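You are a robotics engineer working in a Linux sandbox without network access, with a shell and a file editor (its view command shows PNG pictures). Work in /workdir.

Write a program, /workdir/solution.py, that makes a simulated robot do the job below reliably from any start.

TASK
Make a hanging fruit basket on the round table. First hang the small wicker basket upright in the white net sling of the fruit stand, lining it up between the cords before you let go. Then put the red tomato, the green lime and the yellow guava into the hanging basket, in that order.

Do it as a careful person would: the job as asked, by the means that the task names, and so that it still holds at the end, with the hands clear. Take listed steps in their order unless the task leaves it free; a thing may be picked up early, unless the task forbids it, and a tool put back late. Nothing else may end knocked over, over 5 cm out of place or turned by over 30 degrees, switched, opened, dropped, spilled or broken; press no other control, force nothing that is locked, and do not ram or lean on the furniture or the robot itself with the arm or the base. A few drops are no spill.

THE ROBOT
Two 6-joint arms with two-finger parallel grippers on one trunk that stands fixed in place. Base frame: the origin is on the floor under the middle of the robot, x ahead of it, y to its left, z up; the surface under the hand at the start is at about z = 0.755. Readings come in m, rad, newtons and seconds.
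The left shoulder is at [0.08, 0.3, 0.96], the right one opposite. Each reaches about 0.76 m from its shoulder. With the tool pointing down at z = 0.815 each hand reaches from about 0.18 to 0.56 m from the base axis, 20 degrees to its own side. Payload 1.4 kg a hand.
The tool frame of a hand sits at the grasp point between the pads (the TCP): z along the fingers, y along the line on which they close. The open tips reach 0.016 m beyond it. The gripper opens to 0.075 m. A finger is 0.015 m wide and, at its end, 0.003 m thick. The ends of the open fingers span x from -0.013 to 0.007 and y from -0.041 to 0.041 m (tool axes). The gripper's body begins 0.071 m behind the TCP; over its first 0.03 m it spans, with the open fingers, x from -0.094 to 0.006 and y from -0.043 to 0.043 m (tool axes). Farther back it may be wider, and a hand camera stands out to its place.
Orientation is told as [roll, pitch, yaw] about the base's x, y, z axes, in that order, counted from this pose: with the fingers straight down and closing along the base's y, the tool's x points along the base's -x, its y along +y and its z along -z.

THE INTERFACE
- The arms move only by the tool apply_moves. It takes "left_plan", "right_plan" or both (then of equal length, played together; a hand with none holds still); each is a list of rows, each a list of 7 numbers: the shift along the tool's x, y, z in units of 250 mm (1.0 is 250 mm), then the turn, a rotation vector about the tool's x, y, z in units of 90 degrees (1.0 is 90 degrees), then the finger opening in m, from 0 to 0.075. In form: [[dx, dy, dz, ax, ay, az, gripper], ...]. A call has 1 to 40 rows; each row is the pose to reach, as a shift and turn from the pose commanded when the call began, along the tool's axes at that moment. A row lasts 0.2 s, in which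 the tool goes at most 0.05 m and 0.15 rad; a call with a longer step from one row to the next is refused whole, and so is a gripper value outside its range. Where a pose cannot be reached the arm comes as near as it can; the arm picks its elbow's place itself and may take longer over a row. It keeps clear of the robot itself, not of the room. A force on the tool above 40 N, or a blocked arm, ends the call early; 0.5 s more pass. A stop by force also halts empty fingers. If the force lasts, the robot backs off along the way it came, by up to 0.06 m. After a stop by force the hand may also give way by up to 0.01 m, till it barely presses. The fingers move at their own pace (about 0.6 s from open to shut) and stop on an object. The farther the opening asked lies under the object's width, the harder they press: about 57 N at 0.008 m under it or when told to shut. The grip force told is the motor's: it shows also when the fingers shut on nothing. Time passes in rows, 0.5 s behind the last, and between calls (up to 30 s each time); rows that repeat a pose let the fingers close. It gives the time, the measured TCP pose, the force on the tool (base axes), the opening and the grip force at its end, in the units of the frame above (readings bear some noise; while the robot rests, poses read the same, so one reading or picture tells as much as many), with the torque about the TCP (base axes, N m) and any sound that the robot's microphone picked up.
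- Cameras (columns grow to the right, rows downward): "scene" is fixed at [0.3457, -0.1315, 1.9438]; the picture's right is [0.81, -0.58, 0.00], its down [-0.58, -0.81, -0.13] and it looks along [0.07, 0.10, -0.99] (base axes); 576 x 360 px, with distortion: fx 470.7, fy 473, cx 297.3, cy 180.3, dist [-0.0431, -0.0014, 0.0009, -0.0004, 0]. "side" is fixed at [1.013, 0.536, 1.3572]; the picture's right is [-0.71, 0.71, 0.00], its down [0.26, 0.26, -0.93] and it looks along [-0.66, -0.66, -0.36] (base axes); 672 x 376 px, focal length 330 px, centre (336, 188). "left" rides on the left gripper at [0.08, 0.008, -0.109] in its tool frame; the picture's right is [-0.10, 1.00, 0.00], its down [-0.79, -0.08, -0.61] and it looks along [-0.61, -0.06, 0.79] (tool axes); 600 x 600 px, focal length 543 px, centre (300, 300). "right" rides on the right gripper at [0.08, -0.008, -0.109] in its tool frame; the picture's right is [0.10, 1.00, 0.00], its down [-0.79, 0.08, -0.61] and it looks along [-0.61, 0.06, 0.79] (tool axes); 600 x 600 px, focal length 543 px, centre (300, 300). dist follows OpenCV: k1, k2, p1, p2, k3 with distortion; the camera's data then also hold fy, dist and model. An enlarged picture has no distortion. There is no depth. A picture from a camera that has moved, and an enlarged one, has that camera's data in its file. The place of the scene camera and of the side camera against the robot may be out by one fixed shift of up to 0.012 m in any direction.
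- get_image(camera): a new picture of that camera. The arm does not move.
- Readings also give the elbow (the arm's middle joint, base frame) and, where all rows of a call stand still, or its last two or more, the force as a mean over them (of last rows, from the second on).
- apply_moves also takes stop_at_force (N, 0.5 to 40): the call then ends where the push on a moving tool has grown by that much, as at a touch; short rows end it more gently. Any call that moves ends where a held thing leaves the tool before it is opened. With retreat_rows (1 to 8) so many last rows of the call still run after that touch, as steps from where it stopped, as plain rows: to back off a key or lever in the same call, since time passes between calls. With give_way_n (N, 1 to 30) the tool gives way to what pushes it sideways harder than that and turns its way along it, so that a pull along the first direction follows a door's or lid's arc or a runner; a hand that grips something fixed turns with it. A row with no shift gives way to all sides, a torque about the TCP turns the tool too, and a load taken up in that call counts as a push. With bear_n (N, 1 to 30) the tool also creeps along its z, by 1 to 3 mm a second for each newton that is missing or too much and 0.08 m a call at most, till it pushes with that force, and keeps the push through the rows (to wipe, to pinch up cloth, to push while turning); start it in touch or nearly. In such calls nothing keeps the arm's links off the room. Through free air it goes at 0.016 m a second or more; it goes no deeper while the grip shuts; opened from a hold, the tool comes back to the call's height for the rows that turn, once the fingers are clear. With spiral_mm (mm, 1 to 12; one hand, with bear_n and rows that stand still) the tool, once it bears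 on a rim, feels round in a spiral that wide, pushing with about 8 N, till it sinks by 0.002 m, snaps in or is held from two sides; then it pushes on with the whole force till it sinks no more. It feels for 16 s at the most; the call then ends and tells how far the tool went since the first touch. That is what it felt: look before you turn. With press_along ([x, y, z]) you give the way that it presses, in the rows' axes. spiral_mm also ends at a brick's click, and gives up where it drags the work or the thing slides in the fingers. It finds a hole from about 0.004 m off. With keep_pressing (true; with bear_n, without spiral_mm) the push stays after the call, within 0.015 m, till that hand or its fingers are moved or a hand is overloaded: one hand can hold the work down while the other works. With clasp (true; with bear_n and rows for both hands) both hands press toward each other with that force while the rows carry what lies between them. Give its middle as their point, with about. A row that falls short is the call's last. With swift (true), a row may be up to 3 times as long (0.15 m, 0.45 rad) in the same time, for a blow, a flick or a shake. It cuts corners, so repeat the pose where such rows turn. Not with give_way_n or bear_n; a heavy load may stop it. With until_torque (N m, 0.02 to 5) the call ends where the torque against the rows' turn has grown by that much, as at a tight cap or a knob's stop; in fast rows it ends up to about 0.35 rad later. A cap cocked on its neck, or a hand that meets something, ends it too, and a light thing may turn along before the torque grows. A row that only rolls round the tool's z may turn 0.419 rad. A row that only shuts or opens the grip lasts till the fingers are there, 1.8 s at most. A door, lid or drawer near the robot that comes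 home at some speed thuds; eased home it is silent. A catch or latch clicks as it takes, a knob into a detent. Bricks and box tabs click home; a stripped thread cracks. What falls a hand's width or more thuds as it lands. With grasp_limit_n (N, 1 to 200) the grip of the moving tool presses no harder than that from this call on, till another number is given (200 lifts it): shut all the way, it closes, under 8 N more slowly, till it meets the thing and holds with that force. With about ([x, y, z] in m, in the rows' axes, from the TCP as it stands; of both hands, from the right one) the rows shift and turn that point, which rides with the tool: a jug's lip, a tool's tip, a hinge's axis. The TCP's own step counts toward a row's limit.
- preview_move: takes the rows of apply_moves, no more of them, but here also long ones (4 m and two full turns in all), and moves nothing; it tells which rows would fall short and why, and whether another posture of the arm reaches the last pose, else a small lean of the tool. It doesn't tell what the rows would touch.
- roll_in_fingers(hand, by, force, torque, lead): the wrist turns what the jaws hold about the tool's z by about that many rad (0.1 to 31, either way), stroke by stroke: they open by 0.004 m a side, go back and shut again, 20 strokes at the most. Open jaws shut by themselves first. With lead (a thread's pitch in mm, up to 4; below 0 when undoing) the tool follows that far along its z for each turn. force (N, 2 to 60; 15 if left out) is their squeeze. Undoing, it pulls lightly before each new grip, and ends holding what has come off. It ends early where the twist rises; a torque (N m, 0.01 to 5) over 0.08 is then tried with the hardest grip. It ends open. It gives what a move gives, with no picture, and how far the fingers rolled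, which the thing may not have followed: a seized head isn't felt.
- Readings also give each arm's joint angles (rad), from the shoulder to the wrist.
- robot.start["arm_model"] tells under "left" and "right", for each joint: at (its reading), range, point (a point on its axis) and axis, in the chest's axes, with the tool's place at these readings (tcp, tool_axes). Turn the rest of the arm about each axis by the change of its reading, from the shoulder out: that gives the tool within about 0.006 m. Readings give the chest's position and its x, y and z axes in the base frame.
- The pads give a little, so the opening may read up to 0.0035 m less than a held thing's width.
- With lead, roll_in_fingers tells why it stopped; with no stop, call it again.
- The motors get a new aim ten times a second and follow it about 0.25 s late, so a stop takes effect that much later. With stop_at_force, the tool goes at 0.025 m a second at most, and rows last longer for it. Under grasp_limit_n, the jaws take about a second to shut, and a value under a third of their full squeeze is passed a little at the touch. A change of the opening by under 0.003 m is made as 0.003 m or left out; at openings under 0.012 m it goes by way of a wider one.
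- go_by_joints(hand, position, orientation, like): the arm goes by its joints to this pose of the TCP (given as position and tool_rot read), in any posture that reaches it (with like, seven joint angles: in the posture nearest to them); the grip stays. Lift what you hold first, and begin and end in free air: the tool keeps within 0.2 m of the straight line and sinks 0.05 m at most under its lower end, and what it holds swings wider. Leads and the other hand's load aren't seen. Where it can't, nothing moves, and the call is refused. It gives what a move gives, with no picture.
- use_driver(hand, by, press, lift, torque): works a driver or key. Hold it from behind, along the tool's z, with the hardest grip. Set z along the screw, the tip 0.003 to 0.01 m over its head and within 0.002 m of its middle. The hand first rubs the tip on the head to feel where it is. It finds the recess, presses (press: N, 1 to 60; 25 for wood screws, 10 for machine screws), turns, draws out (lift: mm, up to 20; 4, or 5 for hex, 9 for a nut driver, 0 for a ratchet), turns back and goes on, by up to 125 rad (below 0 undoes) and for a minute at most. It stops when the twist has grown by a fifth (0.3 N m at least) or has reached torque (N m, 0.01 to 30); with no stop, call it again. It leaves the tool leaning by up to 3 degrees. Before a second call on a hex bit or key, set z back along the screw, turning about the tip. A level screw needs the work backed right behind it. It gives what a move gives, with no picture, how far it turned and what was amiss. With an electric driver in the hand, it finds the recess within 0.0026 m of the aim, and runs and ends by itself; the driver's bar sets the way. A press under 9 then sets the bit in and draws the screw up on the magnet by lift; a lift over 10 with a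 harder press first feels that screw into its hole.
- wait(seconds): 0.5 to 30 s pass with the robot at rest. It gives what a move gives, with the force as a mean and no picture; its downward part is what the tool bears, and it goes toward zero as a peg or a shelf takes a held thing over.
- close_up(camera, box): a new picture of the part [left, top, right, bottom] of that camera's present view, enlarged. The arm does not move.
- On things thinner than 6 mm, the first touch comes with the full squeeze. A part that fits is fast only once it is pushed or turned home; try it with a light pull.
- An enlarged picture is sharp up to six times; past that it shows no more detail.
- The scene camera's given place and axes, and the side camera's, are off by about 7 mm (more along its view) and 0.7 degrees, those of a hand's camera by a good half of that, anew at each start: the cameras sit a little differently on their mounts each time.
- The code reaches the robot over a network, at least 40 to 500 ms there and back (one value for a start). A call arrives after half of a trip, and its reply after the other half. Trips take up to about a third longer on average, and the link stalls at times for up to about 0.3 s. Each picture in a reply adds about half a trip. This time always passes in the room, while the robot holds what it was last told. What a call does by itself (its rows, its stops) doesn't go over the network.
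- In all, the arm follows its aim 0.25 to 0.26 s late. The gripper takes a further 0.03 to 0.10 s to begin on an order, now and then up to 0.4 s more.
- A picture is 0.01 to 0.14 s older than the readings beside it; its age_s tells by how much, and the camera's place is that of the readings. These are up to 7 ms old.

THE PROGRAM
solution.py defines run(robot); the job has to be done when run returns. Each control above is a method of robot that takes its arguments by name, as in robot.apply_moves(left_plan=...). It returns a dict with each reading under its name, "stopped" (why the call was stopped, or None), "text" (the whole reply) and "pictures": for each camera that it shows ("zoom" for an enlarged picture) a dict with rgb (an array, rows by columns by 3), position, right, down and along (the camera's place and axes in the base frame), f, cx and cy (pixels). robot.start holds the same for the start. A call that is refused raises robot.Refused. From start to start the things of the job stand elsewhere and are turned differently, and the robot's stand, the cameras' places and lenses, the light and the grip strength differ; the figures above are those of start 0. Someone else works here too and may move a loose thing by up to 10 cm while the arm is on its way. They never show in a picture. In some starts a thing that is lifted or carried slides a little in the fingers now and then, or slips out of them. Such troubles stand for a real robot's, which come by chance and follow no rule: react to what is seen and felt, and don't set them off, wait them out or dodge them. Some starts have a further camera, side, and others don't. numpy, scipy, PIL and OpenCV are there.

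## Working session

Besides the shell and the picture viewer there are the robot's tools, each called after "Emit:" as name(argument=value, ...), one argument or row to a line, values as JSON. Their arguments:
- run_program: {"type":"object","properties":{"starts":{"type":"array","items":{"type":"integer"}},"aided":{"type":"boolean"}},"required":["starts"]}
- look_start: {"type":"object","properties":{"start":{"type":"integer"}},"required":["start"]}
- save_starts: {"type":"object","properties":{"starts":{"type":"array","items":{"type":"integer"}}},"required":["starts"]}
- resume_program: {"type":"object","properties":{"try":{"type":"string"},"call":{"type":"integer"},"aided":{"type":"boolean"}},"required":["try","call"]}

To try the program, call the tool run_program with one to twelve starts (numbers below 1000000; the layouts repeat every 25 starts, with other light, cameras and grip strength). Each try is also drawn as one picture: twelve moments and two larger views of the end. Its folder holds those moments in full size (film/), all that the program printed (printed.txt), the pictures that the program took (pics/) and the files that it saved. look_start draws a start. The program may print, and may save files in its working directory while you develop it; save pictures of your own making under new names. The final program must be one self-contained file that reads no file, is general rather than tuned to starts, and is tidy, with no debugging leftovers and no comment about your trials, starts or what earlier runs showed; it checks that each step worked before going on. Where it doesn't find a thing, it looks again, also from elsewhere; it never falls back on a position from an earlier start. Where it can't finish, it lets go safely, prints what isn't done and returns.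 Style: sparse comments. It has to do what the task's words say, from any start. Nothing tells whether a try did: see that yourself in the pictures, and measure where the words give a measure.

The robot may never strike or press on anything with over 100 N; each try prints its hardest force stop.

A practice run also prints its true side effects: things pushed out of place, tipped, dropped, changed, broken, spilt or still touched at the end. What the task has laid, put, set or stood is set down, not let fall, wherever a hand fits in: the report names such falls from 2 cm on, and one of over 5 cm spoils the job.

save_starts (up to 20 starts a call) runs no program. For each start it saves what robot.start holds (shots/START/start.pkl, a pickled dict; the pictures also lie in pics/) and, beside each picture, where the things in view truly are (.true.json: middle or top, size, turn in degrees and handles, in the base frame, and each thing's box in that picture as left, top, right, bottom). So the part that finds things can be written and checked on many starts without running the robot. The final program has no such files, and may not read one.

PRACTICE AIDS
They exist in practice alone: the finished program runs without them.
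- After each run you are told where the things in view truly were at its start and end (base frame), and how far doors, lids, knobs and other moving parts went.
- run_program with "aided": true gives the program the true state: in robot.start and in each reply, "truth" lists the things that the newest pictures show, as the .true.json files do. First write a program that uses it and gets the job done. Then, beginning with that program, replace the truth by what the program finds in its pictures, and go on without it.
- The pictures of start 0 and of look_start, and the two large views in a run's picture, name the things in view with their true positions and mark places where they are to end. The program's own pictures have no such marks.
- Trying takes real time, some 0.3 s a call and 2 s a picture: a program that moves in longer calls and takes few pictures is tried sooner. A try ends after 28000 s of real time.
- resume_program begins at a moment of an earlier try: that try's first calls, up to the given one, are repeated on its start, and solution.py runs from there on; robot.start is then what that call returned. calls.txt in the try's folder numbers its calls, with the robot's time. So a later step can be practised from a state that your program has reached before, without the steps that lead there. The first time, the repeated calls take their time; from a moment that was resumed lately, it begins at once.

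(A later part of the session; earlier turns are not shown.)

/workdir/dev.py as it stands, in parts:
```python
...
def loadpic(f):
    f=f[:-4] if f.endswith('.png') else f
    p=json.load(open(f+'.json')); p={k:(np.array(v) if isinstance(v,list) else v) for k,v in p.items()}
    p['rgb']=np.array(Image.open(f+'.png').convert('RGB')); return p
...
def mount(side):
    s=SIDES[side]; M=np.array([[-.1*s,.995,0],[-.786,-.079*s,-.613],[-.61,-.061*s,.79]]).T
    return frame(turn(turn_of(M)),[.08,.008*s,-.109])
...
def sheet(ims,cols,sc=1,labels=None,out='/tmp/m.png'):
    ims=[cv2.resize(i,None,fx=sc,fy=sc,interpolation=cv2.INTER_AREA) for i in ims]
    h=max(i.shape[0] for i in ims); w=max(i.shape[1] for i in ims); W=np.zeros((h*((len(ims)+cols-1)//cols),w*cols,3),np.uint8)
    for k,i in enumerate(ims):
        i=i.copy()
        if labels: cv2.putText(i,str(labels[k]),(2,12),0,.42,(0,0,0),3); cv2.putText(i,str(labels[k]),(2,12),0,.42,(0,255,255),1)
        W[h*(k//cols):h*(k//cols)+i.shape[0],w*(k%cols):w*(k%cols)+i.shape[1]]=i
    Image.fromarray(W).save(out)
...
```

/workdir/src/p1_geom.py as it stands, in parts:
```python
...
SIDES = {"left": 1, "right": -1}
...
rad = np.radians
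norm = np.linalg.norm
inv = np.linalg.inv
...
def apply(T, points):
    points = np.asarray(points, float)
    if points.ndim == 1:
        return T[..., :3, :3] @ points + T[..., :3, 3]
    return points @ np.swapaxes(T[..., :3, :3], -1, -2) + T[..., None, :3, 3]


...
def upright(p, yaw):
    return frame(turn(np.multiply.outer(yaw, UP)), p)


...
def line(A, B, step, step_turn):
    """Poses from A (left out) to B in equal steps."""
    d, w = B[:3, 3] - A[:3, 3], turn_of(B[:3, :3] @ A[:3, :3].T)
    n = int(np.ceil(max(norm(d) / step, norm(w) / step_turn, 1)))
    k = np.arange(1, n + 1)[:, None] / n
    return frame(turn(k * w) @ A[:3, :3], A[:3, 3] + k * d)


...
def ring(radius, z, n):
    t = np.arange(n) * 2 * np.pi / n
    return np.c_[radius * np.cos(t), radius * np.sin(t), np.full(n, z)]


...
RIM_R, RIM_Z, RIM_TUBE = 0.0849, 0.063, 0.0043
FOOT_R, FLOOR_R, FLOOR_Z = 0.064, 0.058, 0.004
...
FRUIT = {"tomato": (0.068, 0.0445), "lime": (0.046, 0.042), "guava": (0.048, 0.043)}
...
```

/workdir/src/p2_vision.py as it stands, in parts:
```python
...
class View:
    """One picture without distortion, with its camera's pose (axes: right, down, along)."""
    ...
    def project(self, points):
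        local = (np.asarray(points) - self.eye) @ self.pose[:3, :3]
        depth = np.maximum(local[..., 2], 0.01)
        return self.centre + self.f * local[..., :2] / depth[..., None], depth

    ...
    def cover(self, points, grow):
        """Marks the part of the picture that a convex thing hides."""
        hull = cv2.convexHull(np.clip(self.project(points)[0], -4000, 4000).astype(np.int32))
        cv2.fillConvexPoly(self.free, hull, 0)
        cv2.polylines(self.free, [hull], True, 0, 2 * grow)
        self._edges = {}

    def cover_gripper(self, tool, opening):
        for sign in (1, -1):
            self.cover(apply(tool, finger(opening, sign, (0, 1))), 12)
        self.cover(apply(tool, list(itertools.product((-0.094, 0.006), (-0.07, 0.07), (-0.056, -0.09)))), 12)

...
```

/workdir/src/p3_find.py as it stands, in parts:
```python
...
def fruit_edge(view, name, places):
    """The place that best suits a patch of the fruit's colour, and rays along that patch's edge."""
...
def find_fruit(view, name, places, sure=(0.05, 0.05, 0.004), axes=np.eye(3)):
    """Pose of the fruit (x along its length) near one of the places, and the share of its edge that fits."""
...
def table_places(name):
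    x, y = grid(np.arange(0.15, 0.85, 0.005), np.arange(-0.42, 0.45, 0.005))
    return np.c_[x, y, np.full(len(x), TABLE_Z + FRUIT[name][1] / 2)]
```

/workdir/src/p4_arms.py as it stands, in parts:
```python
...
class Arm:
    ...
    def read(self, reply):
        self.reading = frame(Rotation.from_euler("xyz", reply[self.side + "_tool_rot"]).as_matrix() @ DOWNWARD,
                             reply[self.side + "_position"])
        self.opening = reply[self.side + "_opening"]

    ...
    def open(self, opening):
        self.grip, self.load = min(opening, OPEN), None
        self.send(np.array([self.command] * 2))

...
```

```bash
        """Tool poses that seat the basket, turned every way, and how good each is."""
        poses = self.seat @ spins(7.5) @ inv(in_hand)
        ways = poses, shifted(poses, HOVER * UP), poses @ RIM_BACK
        return poses, np.min([self.clearance(arm, way, RIM_OPENING, basket=1) for way in ways], 0)

    def plan_rim_grip(self):
        basket, options = self.things["basket"], []
        for arm, slant in itertools.product(self.arms, rad([42, 35, 49])):
            poses = basket @ spins(7.5) @ rim_grip(slant)
            room = np.min([self.clearance(arm, way, RIM_OPENING, basket=1, table=0.015)
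                           for way in (poses, poses @ RIM_BACK, shifted(poses, HOVER * UP))], 0).clip(None, 0.035)
            roll = arm.body(poses, RIM_OPENING)[0][:, 5]
            score = (room + min(self.hanging_poses(arm, inv(rim_grip(slant)))[1].max(), 0.03)
                     - 0.004 * np.abs(roll) - 0.02 * abs(slant - rad(42)) + 0.005 * SIDES[arm.side])
            options.append((score.max(), arm, inv(basket) @ poses[score.argmax()]))
        return options[best([option[0] for option in options], 0.015, "take the basket")][1:]

    def regard_basket(self, arm, shift, twist):
        basket = self.things["basket"]
        pivot = apply(basket, BASKET_MIDDLE)
        spread = doubt(pivot, shift, twist, arm.pose[:3, 3]) + doubt(pivot, 0.002, 0.01)
        seen, quality = fit([arm.look()], basket_outline, basket, pivot, spread)
        if quality < CLEAR_FIT:
            raise Setback("the basket is not where it was")
        self.things["basket"] = seen

    def take_basket(self):
        arm, grip = self.plan_rim_grip()
        if not arm.known:
            self.watch(arm)
            arm, grip = self.plan_rim_grip()
        self.park(self.other(arm)) if self.other(arm).known else None
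        arm.grip, basket = RIM_OPENING, self.things["basket"]
        self.face(arm, apply(basket, BASKET_MIDDLE), 0.29, bearing(basket @ grip)[0], rad(30))
        self.regard_basket(arm, 0.007, 0.03)
        self.travel(arm, self.things["basket"] @ grip @ RIM_BACK)
        arm.settle(self.things["basket"] @ grip @ RIM_BACK, 0.004)
        self.regard_basket(arm, 0.003, 0.012)
        arm.way_out = arm.pose
        arm.settle(self.things["basket"] @ grip, 0.003)
        self.grasp(arm, "basket", RIM_FORCE)

    def held_offset(self, arm):
        """Measures the held basket at the sling; gives its offset from the seat, and its tilt."""
        basket = self.measure_basket(self.sling_views([self.other(arm)]), arm.pose @ arm.load[1])
        if basket is None:
            raise Setback("the basket is not to be seen at the sling")
        arm.load = "basket", inv(arm.pose) @ basket
        return (basket - self.seat)[:3, 3], tilt_of(basket)

    def line_up(self, arm, height, within):
        """Brings the held basket upright and midway between the cords, that high over its seat."""
        for attempt in range(5):
            yaw = yaw_of(arm.pose @ arm.load[1])
            arm.settle(upright(self.seat[:3, 3] + height * UP, yaw) @ inv(arm.load[1]), 0.0015, 2)
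            offset, tilt = self.held_offset(arm)
            if max(norm(offset[:2]) / within, tilt / rad(2.5)) < 1 + 0.4 * attempt:
                return offset
        raise Setback("the basket would not line up between the cords")

    def hang_basket(self, arm):
        self.watch(self.other(arm))
        for attempt in range(3):
            poses, room = self.hanging_poses(arm, arm.load[1])
            score = room - 0.002 * np.abs(arm.body(poses, 0)[0][:, 5]) - 0.01 * attempt * change(arm, poses)
            above = shifted(poses[best(score, -0.005, "hang the basket")], HOVER * UP)
            self.travel(arm, above)
            arm.settle(above, 0.004)
            offset, tilt = self.held_offset(arm)
            if norm(offset[:2]) < 0.02 and tilt < rad(10):
                break
        arm.way_out = arm.pose
        self.line_up(arm, 0.032, 0.005)
        offset = self.line_up(arm, 0.015, 0.002)
        for attempt in range(3):
            arm.nudge(shifted(arm.pose, TOUCH * UP - offset * [attempt == 0, attempt == 0, 1]), 0.005)
            offset, tilt = self.held_offset(arm)
            if offset[2] < TOUCH + 0.003:
                break
        if norm(offset[:2]) > 0.007 or offset[2] > 0.012 or tilt > rad(8):
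            raise Setback("the basket does not sit between the cords")
        self.release(arm)
        self.last_arm, self.hangings = self.other(arm), self.hangings + 1

    # ------------------------------------------------------------ the fruit

    def plan_fruit_grip(self, name, arms):
        fruit, options = self.things[name], []
        length, width = FRUIT[name]
        heading, pitch, lean = grid(rad(np.arange(-180, 180, 7.5)), rad([0, 10, 20, 30]), rad([-10, 0, 10]))
        askew = np.abs(np.sin(heading - yaw_of(fruit))) * (length - width)
        poses = frame(aim(heading, pitch, lean), fruit[:3, 3] + 0.004 * UP)
        for arm, opening in itertools.product(arms, (OPEN, 0.066)):
            room = np.min([self.clearance(arm, way, opening, **{name: 1}, table=0.03)
                           for way in (poses, poses @ FRUIT_BACK)], 0).clip(None, 0.025)
            roll = arm.body(poses, opening)[0][:, 5]
            score = (room - 1.2 * askew - 0.04 * np.abs(lean) - 0.012 * np.abs(pitch - rad(22)) - 0.002 * np.abs(roll)
                     - 0.5 * (OPEN - opening) - 0.004 * SIDES[arm.side] - 0.01 * change(arm, poses) * (len(arms) == 1))
            options.append((score.max(), arm, opening, poses[score.argmax()]))
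        return options[best([option[0] for option in options], -0.02, f"take the {name}")][1:]

    def regard_lying(self, arm, name, reach):
        seen, quality = find_fruit(arm.look(), name, self.things[name][:3, 3] + patch(reach, 0.004))
        if quality < CLEAR_FRUIT:
            del self.things[name]
            raise Setback(f"the {name} is not where it was")
        self.things[name] = seen

    def take_fruit(self, name):
        arm, opening, grip = self.plan_fruit_grip(name, self.arms)
        self.park(self.other(arm))
        if not arm.known:
            self.watch(arm)
        for _ in range(3):
            arm.grip = opening
            self.travel(arm, grip @ FRUIT_BACK)
            self.regard_lying(arm, name, 0.1)
            arm, opening, grip = self.plan_fruit_grip(name, [arm])
            if max(apart(grip @ FRUIT_BACK, arm.pose) / np.array([0.025, 0.3])) < 1:
                break
        else:
            raise Setback(f"the hand does not get over the {name}")
        arm.grip = opening
        arm.settle(grip @ frame(p=[0, 0, -0.05]), 0.003, 2)
        arm.way_out = arm.pose @ frame(p=[0, 0, -0.02])
        self.regard_lying(arm, name, 0.012)
        grip = frame(grip[:3, :3], self.things[name][:3, 3] + 0.004 * UP)
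        arm.nudge(grip @ frame(p=[0, 0, -0.012]))
        arm.settle(grip, 0.003, 2)
        self.grasp(arm, name, FRUIT_FORCE)

    def plan_laying(self, arm, steady):
        """The tool's pose that lays the fruit low in the basket and leaves room for the rest."""
        (name, in_hand), basket = arm.load, self.things["basket"]
        width = FRUIT[name][1]
        inside = [each for each in FRUIT if self.aloft(each)]
        others = np.vstack([placed(inv(basket) @ self.things[each], SHAPES[each]) for each in inside] + [balls([[0, 0, -1]], 0)])
        spots = patch(0.04, 0.008)
        heading, pitch, spot = grid(rad(np.arange(-180, 180, 15)), rad([20, 30, 40, 50]), np.arange(len(spots)))
        axes = basket[:3, :3].T @ aim(heading, pitch)
        poses = frame(axes, spots[spot] - axes @ in_hand[:3, 3])
        fruit = placed(poses @ in_hand, SHAPES[name])
        beside = norm(fruit[:, :, None, :2] - others[:, :2], axis=-1)
        touch = width / 2 + others[:, 3] + 0.002
        on_others = np.where(beside < touch, others[:, 2] + np.sqrt(np.maximum(touch ** 2 - beside ** 2, 0)), 0).max(-1)
        on_wall = FLOOR_Z + ((norm(fruit[..., :2], axis=-1) - FLOOR_R) * np.cos(WALL_LEAN) + width / 2 + 0.003) / np.sin(WALL_LEAN)
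        rest = (np.maximum(on_others, on_wall).clip(FLOOR_Z + width / 2) - fruit[..., 2]).max(1)
        poses[:, 2, 3] += rest + 0.005
        poses, raised = basket @ poses, rest - FLOOR_Z - width / 2
        taken = norm(fruit[:, :, None, :2] - spots[:, :2], axis=-1).min(1) < width / 2 + 0.021
        free = norm(spots[:, None, :2] - others[:, :2], axis=-1).min(1) > 0.043
        spare = (free & ~taken).mean(1) * (len(inside) < len(FRUIT) - 1)
        usable = np.flatnonzero(raised < raised.min() + 0.02)
        allowed = {"basket": 0.012, "stand": 0.004, **{each: 0.018 for each in inside}}
        room = np.full(len(poses), -1.0)
        room[usable] = self.clearance(arm, poses[usable], arm.opening + 0.012, **allowed).clip(None, 0.022)
        above = arm.body(shifted(poses, OVER_RIM * UP), OPEN)[1]
        score = np.minimum(room, 0.015 + above) - 0.6 * raised + 0.025 * spare - steady * change(arm, poses)
        return poses[best(score, -0.01, f"lay the {name} in the basket")]

    def lay_fruit(self, arm):
        self.park(self.other(arm))
        self.face(arm, apply(self.things["basket"], BASKET_MIDDLE), 0.31, *bearing(self.plan_laying(arm, 0)), dip=0.33)
        view = self.regard_fruit(arm)
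        basket = self.measure_basket([view], self.things["basket"]) if self.align(arm, view) else None
        if basket is None:
            raise Setback("the basket is not to be seen in the sling")
        self.things["basket"] = basket
        for _ in range(3):
            goal, in_hand = self.plan_laying(arm, 0.004), arm.load[1]
            self.travel(arm, shifted(goal, OVER_RIM * UP))
            arm.settle(shifted(goal, OVER_RIM * UP), 0.003)
            self.regard_fruit(arm)
            if apart(in_hand, arm.load[1])[0] < 0.005:
                break
        arm.way_out = arm.pose
        arm.settle(shifted(goal, 0.025 * UP), 0.002, 2)
        arm.nudge(shifted(goal, 0.008 * UP), 0.008)
        arm.nudge(goal, 0.005)
        self.release(arm)
        self.last_arm = arm

    # ------------------------------------------------------------ the course of the work

    def take_stock(self):
        """Sees how far the job has got; gives the name of the thing to take next, or None."""
        if "stand" not in self.things:
            self.locate_stand()
            self.spot_fruit(self.cameras[0].look(np.array([0.45, 0.0, 0.78]), 0.33))
        for camera in self.cameras:
            if not camera.known:
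                self.align(camera)
        if "basket" in self.sources:
            self.park(self.other(self.last_arm))
            self.watch(self.last_arm)
            basket = self.measure_basket(self.sling_views([self.last_arm]), self.things["basket"] if self.aloft("basket") else self.seat)
            if basket is not None:
                self.things["basket"] = basket
                return self.stock_in_sling()
        self.done = []
        for name in filter(self.aloft, STEPS):
            del self.things[name]
        self.locate_basket()
        return "basket"

    def stock_in_sling(self):
        basket = self.things["basket"]
        self.look_inside([name for name in FRUIT if name in self.sources])
        self.spot_fruit(self.cameras[0].look(np.array([0.45, 0.0, 0.78]), 0.33))
        inside = [name for name in FRUIT if self.aloft(name)]
        askew = max(tilt_of(basket) / rad(9), abs(apply(inv(self.seat), basket[:3, 3])[1]) / 0.009)
        self.done = ["basket"] * bool(askew < 2) + inside
        if askew > 1 and not inside and self.hangings < 3:
            return "basket"
        name = next((name for name in FRUIT if name not in inside), None)
        if name and name not in self.things:
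            self.locate_fruit(name)
        return name

    def advance(self):
        """Does the next open step; tells whether there was one."""
        if not self.holder:
            name = self.take_stock()
            if name is None:
                return False
            self.take_basket() if name == "basket" else self.take_fruit(name)
        arm = self.holder
        self.hang_basket(arm) if arm.load[0] == "basket" else self.lay_fruit(arm)
        return True

    def put_back(self, arm):
        """Sets the held thing down on the table, near where it was taken from."""
        name, in_hand = arm.load
        source = self.sources[name]
        shifts = patch(0.03, 0.015, 0.004)
        poses = (shifted(source, shifts)[:, None] @ spins(15)).reshape(-1, 4, 4) @ inv(in_hand)
        room = self.clearance(arm, poses, OPEN, arm.load, table=0.03).clip(None, 0.025)
        goal = poses[best(room - 0.004 * norm(poses @ in_hand - source, axis=(1, 2)), -0.02, f"put the {name} back")]
        self.travel(arm, shifted(goal, HOVER * UP))
        arm.way_out = arm.pose
        arm.settle(shifted(goal, 0.015 * UP))
        arm.nudge(goal, 0.005)
        self.release(arm)

    def recover(self, let_go):
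        for arm in self.arms:
            if arm.load and not arm.holds(arm.load[0]):
                arm.load = None
            arm.leave()
            if arm.load and let_go:
                self.put_back(arm)
            elif not arm.load and arm.opening < OPEN - 0.005:
                arm.open(OPEN)


def run(robot):
    job, troubles, stuck = Job(robot), (Setback, robot.Refused), 0
    for _ in range(18):
        try:
            if not job.advance():
                break
            stuck = 0
        except troubles as trouble:
            print(f"Setback: {trouble}.")
            stuck += 1
            if stuck > 6:
                break
            with contextlib.suppress(*troubles):
                job.recover(let_go=stuck % 3 == 0)
    for _ in range(3):
        with contextlib.suppress(*troubles):
            job.recover(let_go=True)
            for arm in job.arms:
                job.park(arm)
            break
    missing = [name for name in STEPS if name not in job.done]
    print(f"Not done: {', '.join(missing)}." if missing else "The basket hangs in the sling with all three fruit in it.")
EOF
python - <<'EOF'
p='/workdir/src/z_log.py'
s=open(p).read()
s=s.replace("'held': j.held[1:] if j and j.held else None,","'held': j.holder and (j.holder.side, j.holder.load) if j else None,")
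s=s.replace("_wrap(Job, 'measure_basket', lambda r, *a, **k: _say('measured', _rel('basket', r)))","_wrap(Survey, 'measure_basket', lambda r, *a, **k: _say('measured', _rel('basket', r) if r is not None else None))")
i=s.index("_wrap(Arm, 'fingers'"); j=s.index("_wrap(Setback")
s=s[:i]+'''def _fing(what):
    return lambda r, s, *a, **k: _say(what, s.side, 'opening', s.opening, 'tcp', apply(inv(_L['job'].things['stand']), s.pose[:3, 3]) * 1e3, 'head %.0f pitch %.0f' % tuple(np.degrees(bearing(s.pose))))
_wrap(Arm, 'close', _fing('close'))
_oldopen = Arm.open
def _open(s, o):
    if s.load and _L.get('aided'):
        s.robot.get_image(camera='scene'); _say('RELEASE', _rel(s.load[0], s.pose @ s.load[1]))
    _oldopen(s, o); _fing('open')(None, s)
Arm.open = _open
'''+s[j:]
s=s.replace("s._see(r.start)","s._see(r.start); _L['aided'] = bool(r.start.get('truth'))")
s=s.replace('''def _say(*a): print(f"[{_L['n']} {_L['t']:.0f}s]", *a)''','''_OUT = open('log.txt', 'w')
def _say(*a): print(f"[{_L['n']} {_L['t']:.0f}s]", *a, file=_OUT, flush=True)''')
s=s.replace("print('   STOP', _L['n'], rep['stopped'], '|', rep['text'][:200].replace('\\n', ' '))","_say('STOP', rep['stopped'], '|', rep['text'][:300].replace('\\n', ' '))")
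s=s.replace("print('end', _rel(k, v))","_say('end', _rel(k, v))")
open(p,'w').write(s)
EOF
./build.sh && python -c "import ast;ast.parse(open('solution.py').read())" && wc -l solution.py && cat > /tmp/t2.py <<'EOF'
exec(open('dev.py').read())
ims=[];lab=[]
for s in range(40):
    v=View(loadpic(f'shots/{s}/pics/000_scene.png')); T=shot_truth(s)
    for n in FRUIT:
        p,q=find_fruit(v,n,table_places(n))
        d=(p[:3,3]-T[NM[n]]['centre'])*1e3
        if q<.85 or norm(d[:2])>32: print(s,n,'q %.2f'%q,d)
rec=pickle.load(open('runs/012_start0/log.pkl','rb'))
EOF
python /tmp/t2.py
```

```text
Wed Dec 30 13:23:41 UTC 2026
1375 solution.py
```

Emit:
run_program(
  starts=[0,1,2,3],
  aided=true,
)

```text
start 0: the program ran to its end; ended at 338 s after 235 calls; force stops 0; side effects: none; picture: runs/015_start0/film.png
truly, at the start (base frame, m): bread basket middle [0.53, 0.17, 0.789], turned -48.0 degrees; macrame banana stand middle [0.543, -0.119, 0.939], turned 135.0 degrees; plum tomato middle [0.334, -0.116, 0.778], turned 18.0 degrees; lime middle [0.412, 0.096, 0.777], turned 79.0 degrees; guava middle [0.245, -0.028, 0.777], turned -75.0 degrees; straw mat middle [0.61, -0.128, 0.757], turned 135.0 degrees; shopping note middle [0.731, 0.066, 0.755], its own corners [[0.796, 0.075, 0.755], [0.696, 0.121, 0.755], [0.666, 0.058, 0.755], [0.766, 0.011, 0.756]], 100% lying open
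truly, at the end (base frame, m): bread basket middle [0.507, -0.082, 1.021], turned -28.0 degrees; macrame banana stand middle [0.543, -0.119, 0.939], turned 135.0 degrees; plum tomato middle [0.48, -0.104, 1.016], turned -39.0 degrees; lime middle [0.494, -0.051, 1.014], turned 57.0 degrees; guava middle [0.532, -0.115, 1.017], turned 114.0 degrees; straw mat middle [0.61, -0.128, 0.757], turned 135.0 degrees
truly, parts that move: fan pull chain slides from 0 (shut) to 18 (open) mm: -0 at the start, -0 to -0 on the way, -0 at the end
Setback: the fingers missed the tomato.
Setback: the fingers missed the tomato.
Setback: the fingers missed the tomato.
Setback: the tomato slipped from the fingers.
Setback: the fingers missed the tomato.
The basket hangs in the sling with all three fruit in it.

start 1: the program ran to its end; ended at 189 s after 169 calls; force stops 0; side effects: none; picture: runs/015_start1/film.png
truly, at the start (base frame, m): bread basket middle [0.54, 0.249, 0.789], turned -64.0 degrees; macrame banana stand middle [0.578, -0.083, 0.939], turned 135.0 degrees; plum tomato middle [0.304, -0.095, 0.778], turned 58.0 degrees; lime middle [0.395, 0.022, 0.777], turned 34.0 degrees; guava middle [0.322, 0.062, 0.777], turned -129.0 degrees; straw mat middle [0.646, -0.093, 0.757], turned 135.0 degrees; shopping note middle [0.766, 0.102, 0.755], its own corners [[0.831, 0.11, 0.755], [0.731, 0.157, 0.755], [0.702, 0.093, 0.755], [0.801, 0.047, 0.756]], 100% lying open
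truly, at the end (base frame, m): bread basket middle [0.542, -0.047, 1.021], turned -38.0 degrees; macrame banana stand middle [0.578, -0.083, 0.939], turned 135.0 degrees; plum tomato middle [0.552, -0.045, 1.017], turned 6.0 degrees; lime middle [0.395, 0.022, 0.777], turned 34.0 degrees; guava middle [0.322, 0.062, 0.777], turned -129.0 degrees
truly, parts that move: fan pull chain slides from 0 (shut) to 18 (open) mm: -0 at the start, -0 to -0 on the way, -0 at the end
Setback: the fingers missed the tomato.
Setback: the hand does not get over the tomato.
Setback: the tomato is not where it was.
Setback: the tomato is not where it was.
Setback: the tomato is not where it was.
Setback: the tomato is not where it was.
Setback: the tomato is not where it was.
Not done: tomato, lime, guava.

start 2: the program ran to its end; ended at 209 s after 168 calls; force stops 0; side effects: none; picture: runs/015_start2/film.png
truly, at the start (base frame, m): bread basket middle [0.556, 0.224, 0.789], turned -129.0 degrees; macrame banana stand middle [0.578, -0.083, 0.939], turned 135.0 degrees; plum tomato middle [0.288, 0.018, 0.778], turned 102.0 degrees; lime middle [0.463, 0.105, 0.777], turned -89.0 degrees; guava middle [0.38, 0.069, 0.777], turned 65.0 degrees; straw mat middle [0.646, -0.093, 0.757], turned 135.0 degrees; shopping note middle [0.766, 0.102, 0.755], its own corners [[0.831, 0.11, 0.755], [0.731, 0.157, 0.755], [0.702, 0.093, 0.755], [0.801, 0.047, 0.756]], 100% lying open
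truly, at the end (base frame, m): bread basket middle [0.542, -0.048, 1.021], turned -103.0 degrees; macrame banana stand middle [0.578, -0.083, 0.939], turned 135.0 degrees; plum tomato middle [0.571, -0.041, 1.017], turned -9.0 degrees; lime middle [0.502, -0.06, 1.016], turned -57.0 degrees; guava middle [0.38, 0.069, 0.777], turned 65.0 degrees
truly, parts that move: fan pull chain slides from 0 (shut) to 18 (open) mm: -0 at the start, -0 to -0 on the way, -0 at the end
Setback: the tomato is not where it was.
Setback: the tomato is not where it was.
Setback: the tomato is not where it was.
Setback: the tomato is not where it was.
Setback: the tomato is not where it was.
Setback: the tomato is not where it was.
Setback: the tomato is not where it was.
Not done: tomato, guava.

start 3: the program ran to its end; ended at 184 s after 171 calls; force stops 0; side effects: none; picture: runs/015_start3/film.png
truly, at the start (base frame, m): bread basket middle [0.53, 0.243, 0.789], turned -36.0 degrees; macrame banana stand middle [0.578, -0.083, 0.939], turned 135.0 degrees; plum tomato middle [0.327, -0.093, 0.778], turned 25.0 degrees; lime middle [0.443, 0.08, 0.777], turned -140.0 degrees; guava middle [0.3, 0.033, 0.777], turned 113.0 degrees; straw mat middle [0.646, -0.093, 0.757], turned 135.0 degrees; shopping note middle [0.766, 0.102, 0.755], its own corners [[0.831, 0.11, 0.755], [0.731, 0.157, 0.755], [0.702, 0.093, 0.755], [0.801, 0.047, 0.756]], 100% lying open
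truly, at the end (base frame, m): bread basket middle [0.543, -0.047, 1.021], turned -29.0 degrees; macrame banana stand middle [0.578, -0.083, 0.939], turned 135.0 degrees; plum tomato middle [0.545, -0.053, 1.016], turned 30.0 degrees; lime middle [0.443, 0.08, 0.777], turned -140.0 degrees; guava middle [0.3, 0.033, 0.777], turned 113.0 degrees
truly, parts that move: fan pull chain slides from 0 (shut) to 18 (open) mm: -0 at the start, -0 to -0 on the way, -0 at the end
Setback: the tomato is not where it was.
Setback: the tomato is not where it was.
Setback: the tomato is not where it was.
Setback: the tomato is not where it was.
Setback: the tomato is not where it was.
Setback: the fingers missed the tomato.
Setback: the tomato is not where it was.
Not done: tomato, lime, guava.
```

```bash
cd /workdir && grep -v "fit stand\|fruit scene" runs/015_start1/log.txt | cut -c1-190 | head -90
```

```text
[4 0s]  fit baske 1 q 0.38 d [-3.7  5.5  0.5] [0. 0. 0.] scene
[6 6s]  bias left [-4.6 12.2 -9.4] [ 0.5  2.7 -0.1]
[8 9s]  fit baske 1 q 0.36 d [10.   3.7 -7.1] [ 0.3 -0.2  0.4] left
[10 11s]  fit baske 1 q 0.32 d [1.7 2.9 2.8] [-0.4 -0.7  0.1] left
[14 18s] close left opening 0.0104 tcp [ 370.9 -277.1   37. ] head -7 pitch 46
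[17 23s]  bias right [-12.3  12.6   3.7] [ 1.7  0.4 -0.3]
[22 31s]  fit baske 3 q 0.30 d [-4.5  1.6  5.3] [-0.  -0.9  0. ] right
[22 31s] measured basket [117.7   2.3 323.1] tilt 0.8 | true [115.7   2.8 320. ] tilt 0 yaw -38.0
[27 35s]  fit baske 3 q 0.32 d [-1.8 -1.5 -0.1] [-0.2  0.1 -0. ] right
[27 35s] measured basket [112.2   3.8 292.7] tilt 0.2 | true [110.1   4.2 289. ] tilt 0 yaw -39.0
[32 39s]  fit baske 3 q 0.33 d [-1.1 -0.1 -0.2] [ 0.2  0.8 -0. ] right
[32 39s] measured basket [116.2   0.6 280.2] tilt 0.6 | true [113.6   0.7 277. ] tilt 0 yaw -38.0
[37 43s]  fit baske 3 q 0.33 d [1.3 1.  0.1] [ 0.1 -0.1  0. ] right
[37 43s] measured basket [113.9  -1.3 273.8] tilt 0.3 | true [111.5  -0.  270. ] tilt 0 yaw -38.0
[41 46s]  fit baske 3 q 0.33 d [-0.3  0.3 -0.2] [-0.1 -0.1 -0. ] right
[41 46s] measured basket [114.6  -0.8 267.8] tilt 0.5 | true [111.5  -0.  264. ] tilt 0 yaw -38.0
[42 46s] RELEASE basket [114.6  -0.8 267.8] tilt 0.5 | true [111.5  -0.  265. ] tilt 0 yaw -38.0
[43 49s] open left opening 0.0401 tcp [171.8 -42.2 276.5] head 14 pitch 46
[46 54s]  bias right [-13.4  11.1   4.4] [ 1.8  0.3 -0.5]
[49 54s]  fit baske 3 q 0.35 d [-0.8 -0.1 -2.1] [-0.7 -1.9 -0. ] right
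[49 54s] measured basket [115.1   0.  265.7] tilt 1.5 | true [112.9  -0.  262. ] tilt 1 yaw -38.0
[53 61s]  fruit right q 1.00 tomato [250.2 197.3  18.4] yaw 61 | true [247.3 202.2  19. ] tilt 0 yaw 58.0
[56 63s]  fruit right q 1.00 tomato [250.  197.8  19.2] yaw 57 | true [247.3 202.2  19. ] tilt 0 yaw 58.0
[60 69s] close right opening 0.0452 tcp [250.7 196.6  22.4] head 60 pitch 20
[63 74s]  fruit right q 0.60 tomato [180.8 130.6 357.1] yaw 25 | true [187.9 141.4 357. ] tilt 30 yaw 14.0
[63 74s]  bias right [-14.   15.1   4.7] [ 2.3  0.3 -0.3]
[63 74s]  fit baske 1 q 0.34 d [-2.3  0.4  1.3] [-0.3  1.5 -0. ] right
[63 74s] measured basket [117.    1.4 267.1] tilt 0.8 | true [112.9  -0.  262. ] tilt 1 yaw -38.0
[66 80s]  fruit right q 0.57 tomato [109.2 -14.3 346. ] yaw 22 | true [110.8  -0.7 345. ] tilt 30 yaw 14.0
[71 84s] RELEASE tomato [114.5  -5.7 268.3] yaw 12 | true [110.1   1.4 266. ] tilt 30 yaw 14.0
[72 86s] open right opening 0.0572 tcp [115.1  -5.1 269.7] head 15 pitch 50
[75 90s]  bias right [-14.   14.3   3.2] [ 1.4  0.  -0.7]
[78 90s]  fit baske 3 q 0.35 d [ 2.1 -0.2 -1.7] [-0.  -1.1 -0. ] right
[78 90s] measured basket [115.4   0.  265.4] tilt 1.3 | true [112.9  -0.  262. ] tilt 1 yaw -38.0
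[82 96s]  fruit right q 0.92 tomato [293.1 294.   17.4] yaw 108 | true [107.3  -8.5 258. ] tilt 1 yaw 6.0
[84 98s]  fruit right q 0.63 tomato [265.8 291.   17.2] yaw -34 | true [107.3  -8.5 258. ] tilt 1 yaw 6.0
[88 107s] close right opening 0.0 tcp [267.5 294.   18.7] head -30 pitch 0
[89 108s] open right opening 0.0747 tcp [267.5 294.   18.7] head -30 pitch 0
[89 108s] SETBACK the fingers missed the tomato
[92 113s]  bias right [-14.8  15.4   3.6] [ 1.2 -0.  -0.9]
[95 113s]  fit baske 3 q 0.35 d [ 0.   0.  -0.1] [-0.1 -0.  -0. ] right
[95 113s] measured basket [115.3  -0.1 265.3] tilt 1.4 | true [112.9  -0.  262. ] tilt 1 yaw -38.0
[99 119s]  fruit right q 0.68 tomato [286.  292.9  14.3] yaw 121 | true [107.3  -8.5 258. ] tilt 1 yaw 6.0
[101 120s]  fruit right q 0.62 tomato [275.8 296.8  12.7] yaw 5 | true [107.3  -8.5 258. ] tilt 1 yaw 6.0
[103 123s]  fruit right q 0.60 tomato [221.3 319.4  13.3] yaw 178 | true [107.3  -8.5 258. ] tilt 1 yaw 6.0
[103 123s] SETBACK the hand does not get over the tomato
[105 126s]  bias right [-15.1  16.3   4.1] [ 0.9 -0.1 -1.1]
[108 126s]  fit baske 3 q 0.36 d [0.1 0.3 0. ] [-0.4  0.  -0. ] right
[108 126s] measured basket [115.3  -0.5 265.3] tilt 1.6 | true [112.9  -0.  262. ] tilt 1 yaw -38.0
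[112 132s]  fruit right q 0.67 tomato [290.7 303.6  19.3] yaw 127 | true [107.3  -8.5 258. ] tilt 1 yaw 6.0
[114 135s]  fruit right q 0.63 tomato [271.6 293.4  20.2] yaw 139 | true [107.3  -8.5 258. ] tilt 1 yaw 6.0
[117 137s]  fruit right q 0.45 tomato [289.4 301.4  28.8] yaw 116 | true [107.3  -8.5 258. ] tilt 1 yaw 6.0
[117 137s] SETBACK the tomato is not where it was
[120 141s]  bias right [-15.8  17.3   4.2] [ 0.8 -0.1 -1.2]
[123 141s]  fit baske 3 q 0.36 d [-0.   0.1 -0.2] [-0.1 -0.1 -0. ] right
[123 141s] measured basket [115.3  -0.7 265.2] tilt 1.8 | true [112.9  -0.  262. ] tilt 1 yaw -38.0
[127 147s]  fruit right q 0.58 tomato [312.5 306.7  19.1] yaw 56 | true [107.3  -8.5 258. ] tilt 1 yaw 6.0
[127 147s] SETBACK the tomato is not where it was
[129 151s]  bias right [-16.4  16.5   4.6] [ 0.9 -0.1 -1.3]
[132 151s]  fit baske 3 q 0.36 d [-0.2  0.   0.3] [ 0.2 -0.  -0. ] right
[132 151s] measured basket [115.5  -0.6 265.5] tilt 1.6 | true [112.9  -0.  262. ] tilt 1 yaw -38.0
[136 157s]  fruit right q 0.62 tomato [262.8 284.6  19.3] yaw 21 | true [107.3  -8.5 258. ] tilt 1 yaw 6.0
[138 158s]  fruit right q 0.62 tomato [212.4 353.7  20. ] yaw 34 | true [107.3  -8.5 258. ] tilt 1 yaw 6.0
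[140 160s]  fruit right q 0.52 tomato [138.8 374.7  21.5] yaw 172 | true [107.3  -8.5 258. ] tilt 1 yaw 6.0
[140 160s] SETBACK the tomato is not where it was
[142 163s]  bias right [-17.   16.8   3.7] [ 0.9 -0.3 -1.3]
[145 163s]  fit baske 3 q 0.36 d [ 0.  -0.1 -0.2] [-0.1 -0.1 -0. ] right
[145 163s] measured basket [115.5  -0.3 265.3] tilt 1.7 | true [112.9  -0.  262. ] tilt 1 yaw -38.0
[149 169s]  fruit right q 0.65 tomato [275.4 299.3  13.2] yaw 119 | true [107.3  -8.5 258. ] tilt 1 yaw 6.0
[151 170s]  fruit right q 0.72 tomato [294.5 301.   17.5] yaw 124 | true [107.3  -8.5 258. ] tilt 1 yaw 6.0
[154 172s]  fruit right q 0.53 tomato [270.  292.7  18.3] yaw -66 | true [107.3  -8.5 258. ] tilt 1 yaw 6.0
[154 172s] SETBACK the tomato is not where it was
[157 177s]  bias right [-17.2  17.    3.2] [ 1.  -0.3 -1.3]
[160 177s]  fit baske 3 q 0.36 d [-0.1 -0.1 -0.1] [ 0.  -0.1 -0. ] right
[160 177s] measured basket [115.3  -0.2 265.2] tilt 1.8 | true [112.9  -0.  262. ] tilt 1 yaw -38.0
[164 183s]  fruit right q 0.65 tomato [296.6 292.5  17.3] yaw 111 | true [107.3  -8.5 258. ] tilt 1 yaw 6.0
[167 185s]  fruit right q 0.58 tomato [291.8 299.2  22.5] yaw 105 | true [107.3  -8.5 258. ] tilt 1 yaw 6.0
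[167 185s] SETBACK the tomato is not where it was
[169 189s] end lime [265.8  56.3  17. ] yaw 48 | true [265.6  55.2  18. ] tilt 0 yaw 34.0
[169 189s] end guava [345.9  81.9  17.5] yaw 57 | true [345.5  78.5  18. ] tilt 0 yaw -129.0
[169 189s] end basket [115.3  -0.2 265.2] tilt 1.8 | true [112.9  -0.  262. ] tilt 1 yaw -38.0
```

```bash
cd /workdir && cat >> dev.py <<'EOF'
def fruit_overlay(v,n,places,size=160,*a):
    place,rays=fruit_edge(v,n,places)[:2]
    p,q=find_fruit(v,n,places,*a)
    c,d=v.project(place); r=.05*v.f/d; k=size/(2*r)
    M=np.array([[k,0,size/2-k*c[0]],[0,k,size/2-k*c[1]]])
    im=cv2.warpAffine(np.clip(v.rgb,0,255).astype(np.uint8),M,(size,size),flags=cv2.INTER_CUBIC)
    P=lambda x: tuple(np.round(M@np.r_[v.project(x)[0],1]).astype(int).tolist())
    for ray in rays: cv2.circle(im,P(v.eye+ray),1,(0,255,255),-1)
    if q>0:
        cv2.line(im,P(apply(p,[-FRUIT[n][0]/2,0,0])),P(apply(p,[FRUIT[n][0]/2,0,0])),(0,0,255),1); cv2.circle(im,P(p[:3,3]),int(FRUIT[n][1]/2*v.f/v.project(p[:3,3])[1]*k),(0,0,255),1)
    return im,p,q
def records(run):
    rec=pickle.load(open(run+'/log.pkl','rb'))
    pics=[f for f in sorted(glob.glob(run+'/pics/*.png')) if not os.path.basename(f).startswith('000')]
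    k=0; last={}
    for r in rec:
        if r['call'] in('get_image','close_up'): r['pic']=pics[k] if k<len(pics) else None; k+=1
        last.update({a:b for a,b in r['reply'].items() if 'opening' in a}); r['openings']=dict(last)
    return rec
def rec_view(r,pose):
    v=View(loadpic(r['pic'])); v.pose=pose; cam=r['kw']['camera']
    if cam in SIDES: v.cover_gripper(pose@inv(mount(cam)),r['openings'].get(cam+'_opening',.075))
    return v
def rec_stand(r):
    t=r['truth']['stand']; a=rad(t['yaw']); u=np.array([np.cos(a),np.sin(a),0]); return upright(np.array(t['centre'])-.062*u-[0,0,.18],a)
EOF
cat > fruitset.py <<'EOF'
exec(open('dev.py').read())
def cases(runs,kinds):
    for run in runs:
        for r in records(run):
            for e in r.get('fruit',[]):
                name,pose,places,res=e[:4]
                kind=[k for k in ('regard_lying','regard_fruit','look_inside','spot_fruit') if k in r['stack']]
                kind=kind[0] if kind else 'spot_fruit'
                if kind not in kinds: continue
                v=rec_view(r,pose); args=e[4] if len(e)>4 else ()
                if kind=='regard_fruit' and not args: args=(0.006,(pose@inv(mount(r['kw']['camera']))@r['held'][1][1])[:3,:3])
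                if places is None:
                    places=table_places(name)
                    if 'basket' in r['things']: v.cover(apply(r['things']['basket'],np.vstack([ring(RIM_R+RIM_TUBE,RIM_Z,24),ring(FOOT_R,0,24)])),2)
                true=apply(r['things']['stand']@inv(rec_stand(r)),r['truth'][name]['centre']) if name in r['truth'] else None
                yield run,r,kind,name,v,places,args,true
if __name__=='__main__':
    runs=sorted(sum([glob.glob('runs/'+a) for a in sys.argv[2].split(',')],[])); mode=sys.argv[3] if len(sys.argv)>3 else 'all'
    ims=[];lab=[];stat=[]
    for run,r,kind,name,v,places,args,true in cases(runs,sys.argv[1]):
        im,p,q=fruit_overlay(v,name,places,130,*args)
        d=(p[:3,3]-true)*1e3 if true is not None else np.zeros(3)
        good=norm(d)<25
        stat.append((name,good,q,*d))
        if mode=='all' or (good and q<float(mode)) or (not good and q>.3):
            ims.append(im); lab.append(f"{run.split('start')[1]}:{r['n']} {'' if good else 'X'} q{q:.2f}")
    for n in FRUIT:
        a=np.array([s[2:] for s in stat if s[0]==n and s[1]]); b=[s[2] for s in stat if s[0]==n and not s[1]]
        if len(a): print(n,len(a),'q min/5%/med',np.percentile(a[:,0],[0,5,50]).round(2),'err',a[:,1:].mean(0).round(1),a[:,1:].std(0).round(1),'false',len(b),np.round(sorted(b)[-4:],2))
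    print(len(ims),'shown')
    if ims: sheet(ims[:80],10,labels=lab)
EOF
python fruitset.py regard_lying,regard_fruit '015*' all
```

```text
tomato 27 q min/5%/med [0.48 0.52 0.92] err [ 2.5 12.1 -6.8] [7.5 4.6 4.8] false 37 [0.7  0.72 0.78 0.93]
lime 8 q min/5%/med [0.53 0.53 0.78] err [-2.5 15.5 -0.1] [4.7 4.1 2.3] false 0 []
guava 4 q min/5%/med [0.4  0.43 0.75] err [-8.   6.5  0.1] [2.7 5.3 2.2] false 0 []
76 shown
```

View /tmp/m.png

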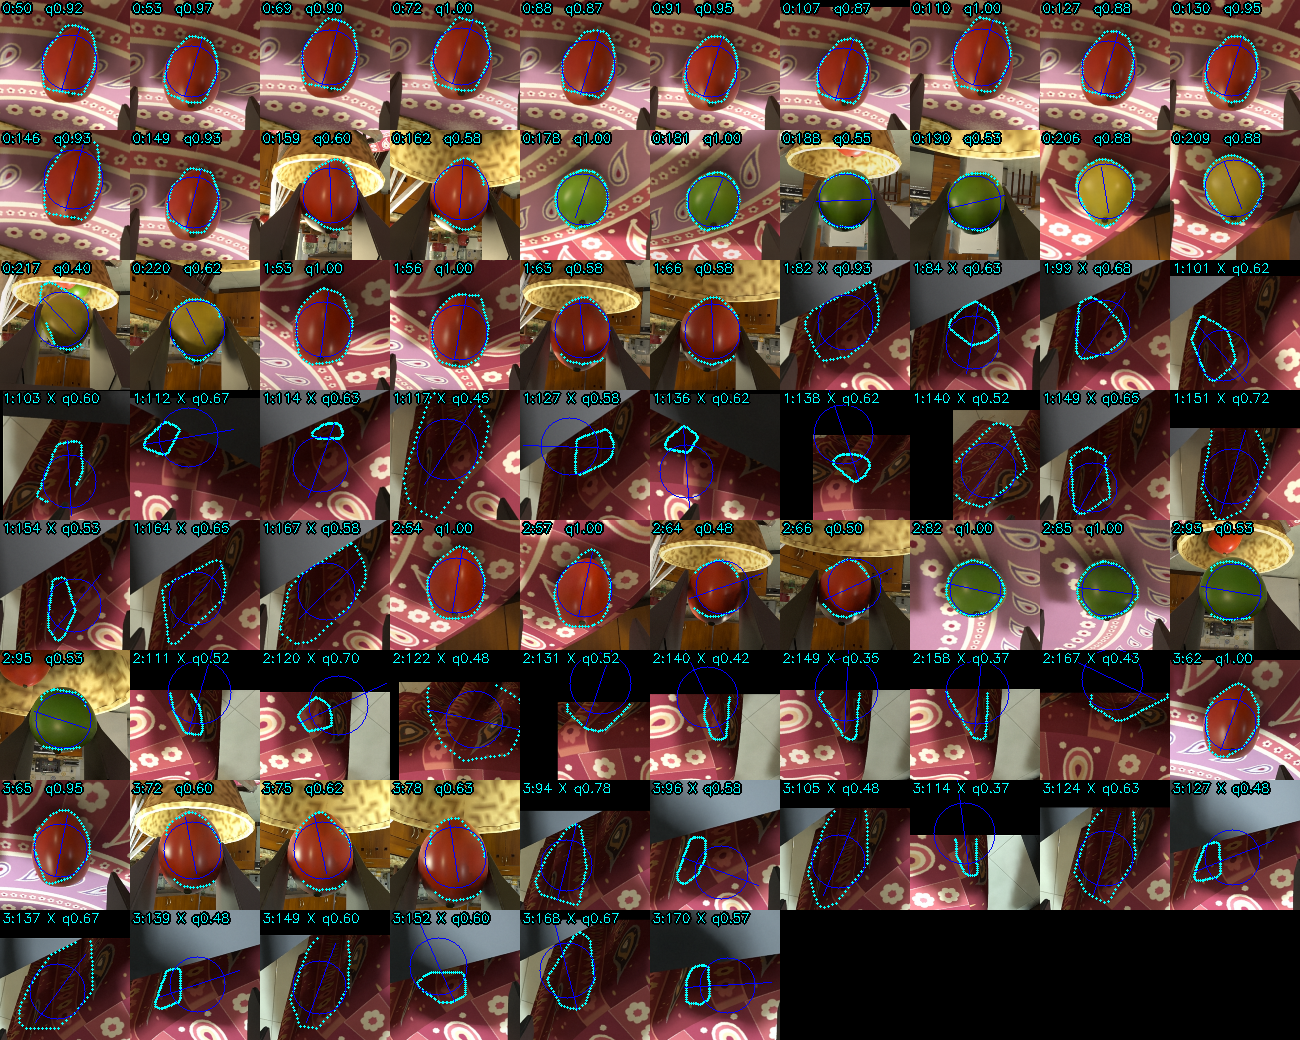

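```bash
cd /workdir && cat > /tmp/t3.py <<'EOF'
__name__='x'
exec(open('fruitset.py').read())
want={('0',50),('0',146),('1',53),('1',82),('3',62),('0',217),('2',64),('3',94)}
rows=[[],[],[],[],[]]
for run,r,kind,name,v,places,args,true in cases(sorted(glob.glob('runs/015*')),'regard_lying,regard_fruit'):
    if (run.split('start')[1],r['n']) not in want: continue
    place,_=fruit_edge(v,name,places)
    size=160;c,d=v.project(place); rr=.05*v.f/d; k=size/(2*rr)
    M=np.array([[k,0,size/2-k*c[0]],[0,k,size/2-k*c[1]]])
    im=cv2.warpAffine(v.rgb,M,(size,size),flags=cv2.INTER_LINEAR)
    h,s,val=cv2.split(cv2.cvtColor(im/255,cv2.COLOR_RGB2HSV))
    h0=10 if name=='tomato' else 45
    g=lambda a: cv2.applyColorMap(np.clip(a*255,0,255).astype(np.uint8),cv2.COLORMAP_TURBO)[...,::-1]
    L=np.log(im+12); gm=np.sqrt((cv2.Sobel(L,-1,1,0)**2+cv2.Sobel(L,-1,0,1)**2).sum(2))/8
    for row,x in zip(rows,[np.clip(im,0,255).astype(np.uint8),g(((h-h0+180)%360-180)/40+.5),g((s-.4)/.6),g(val),g(gm/.15)]): row.append(np.ascontiguousarray(x))
sheet(sum(rows,[]),len(rows[0]))
EOF
python /tmp/t3.py
```

```text
(no output)
```

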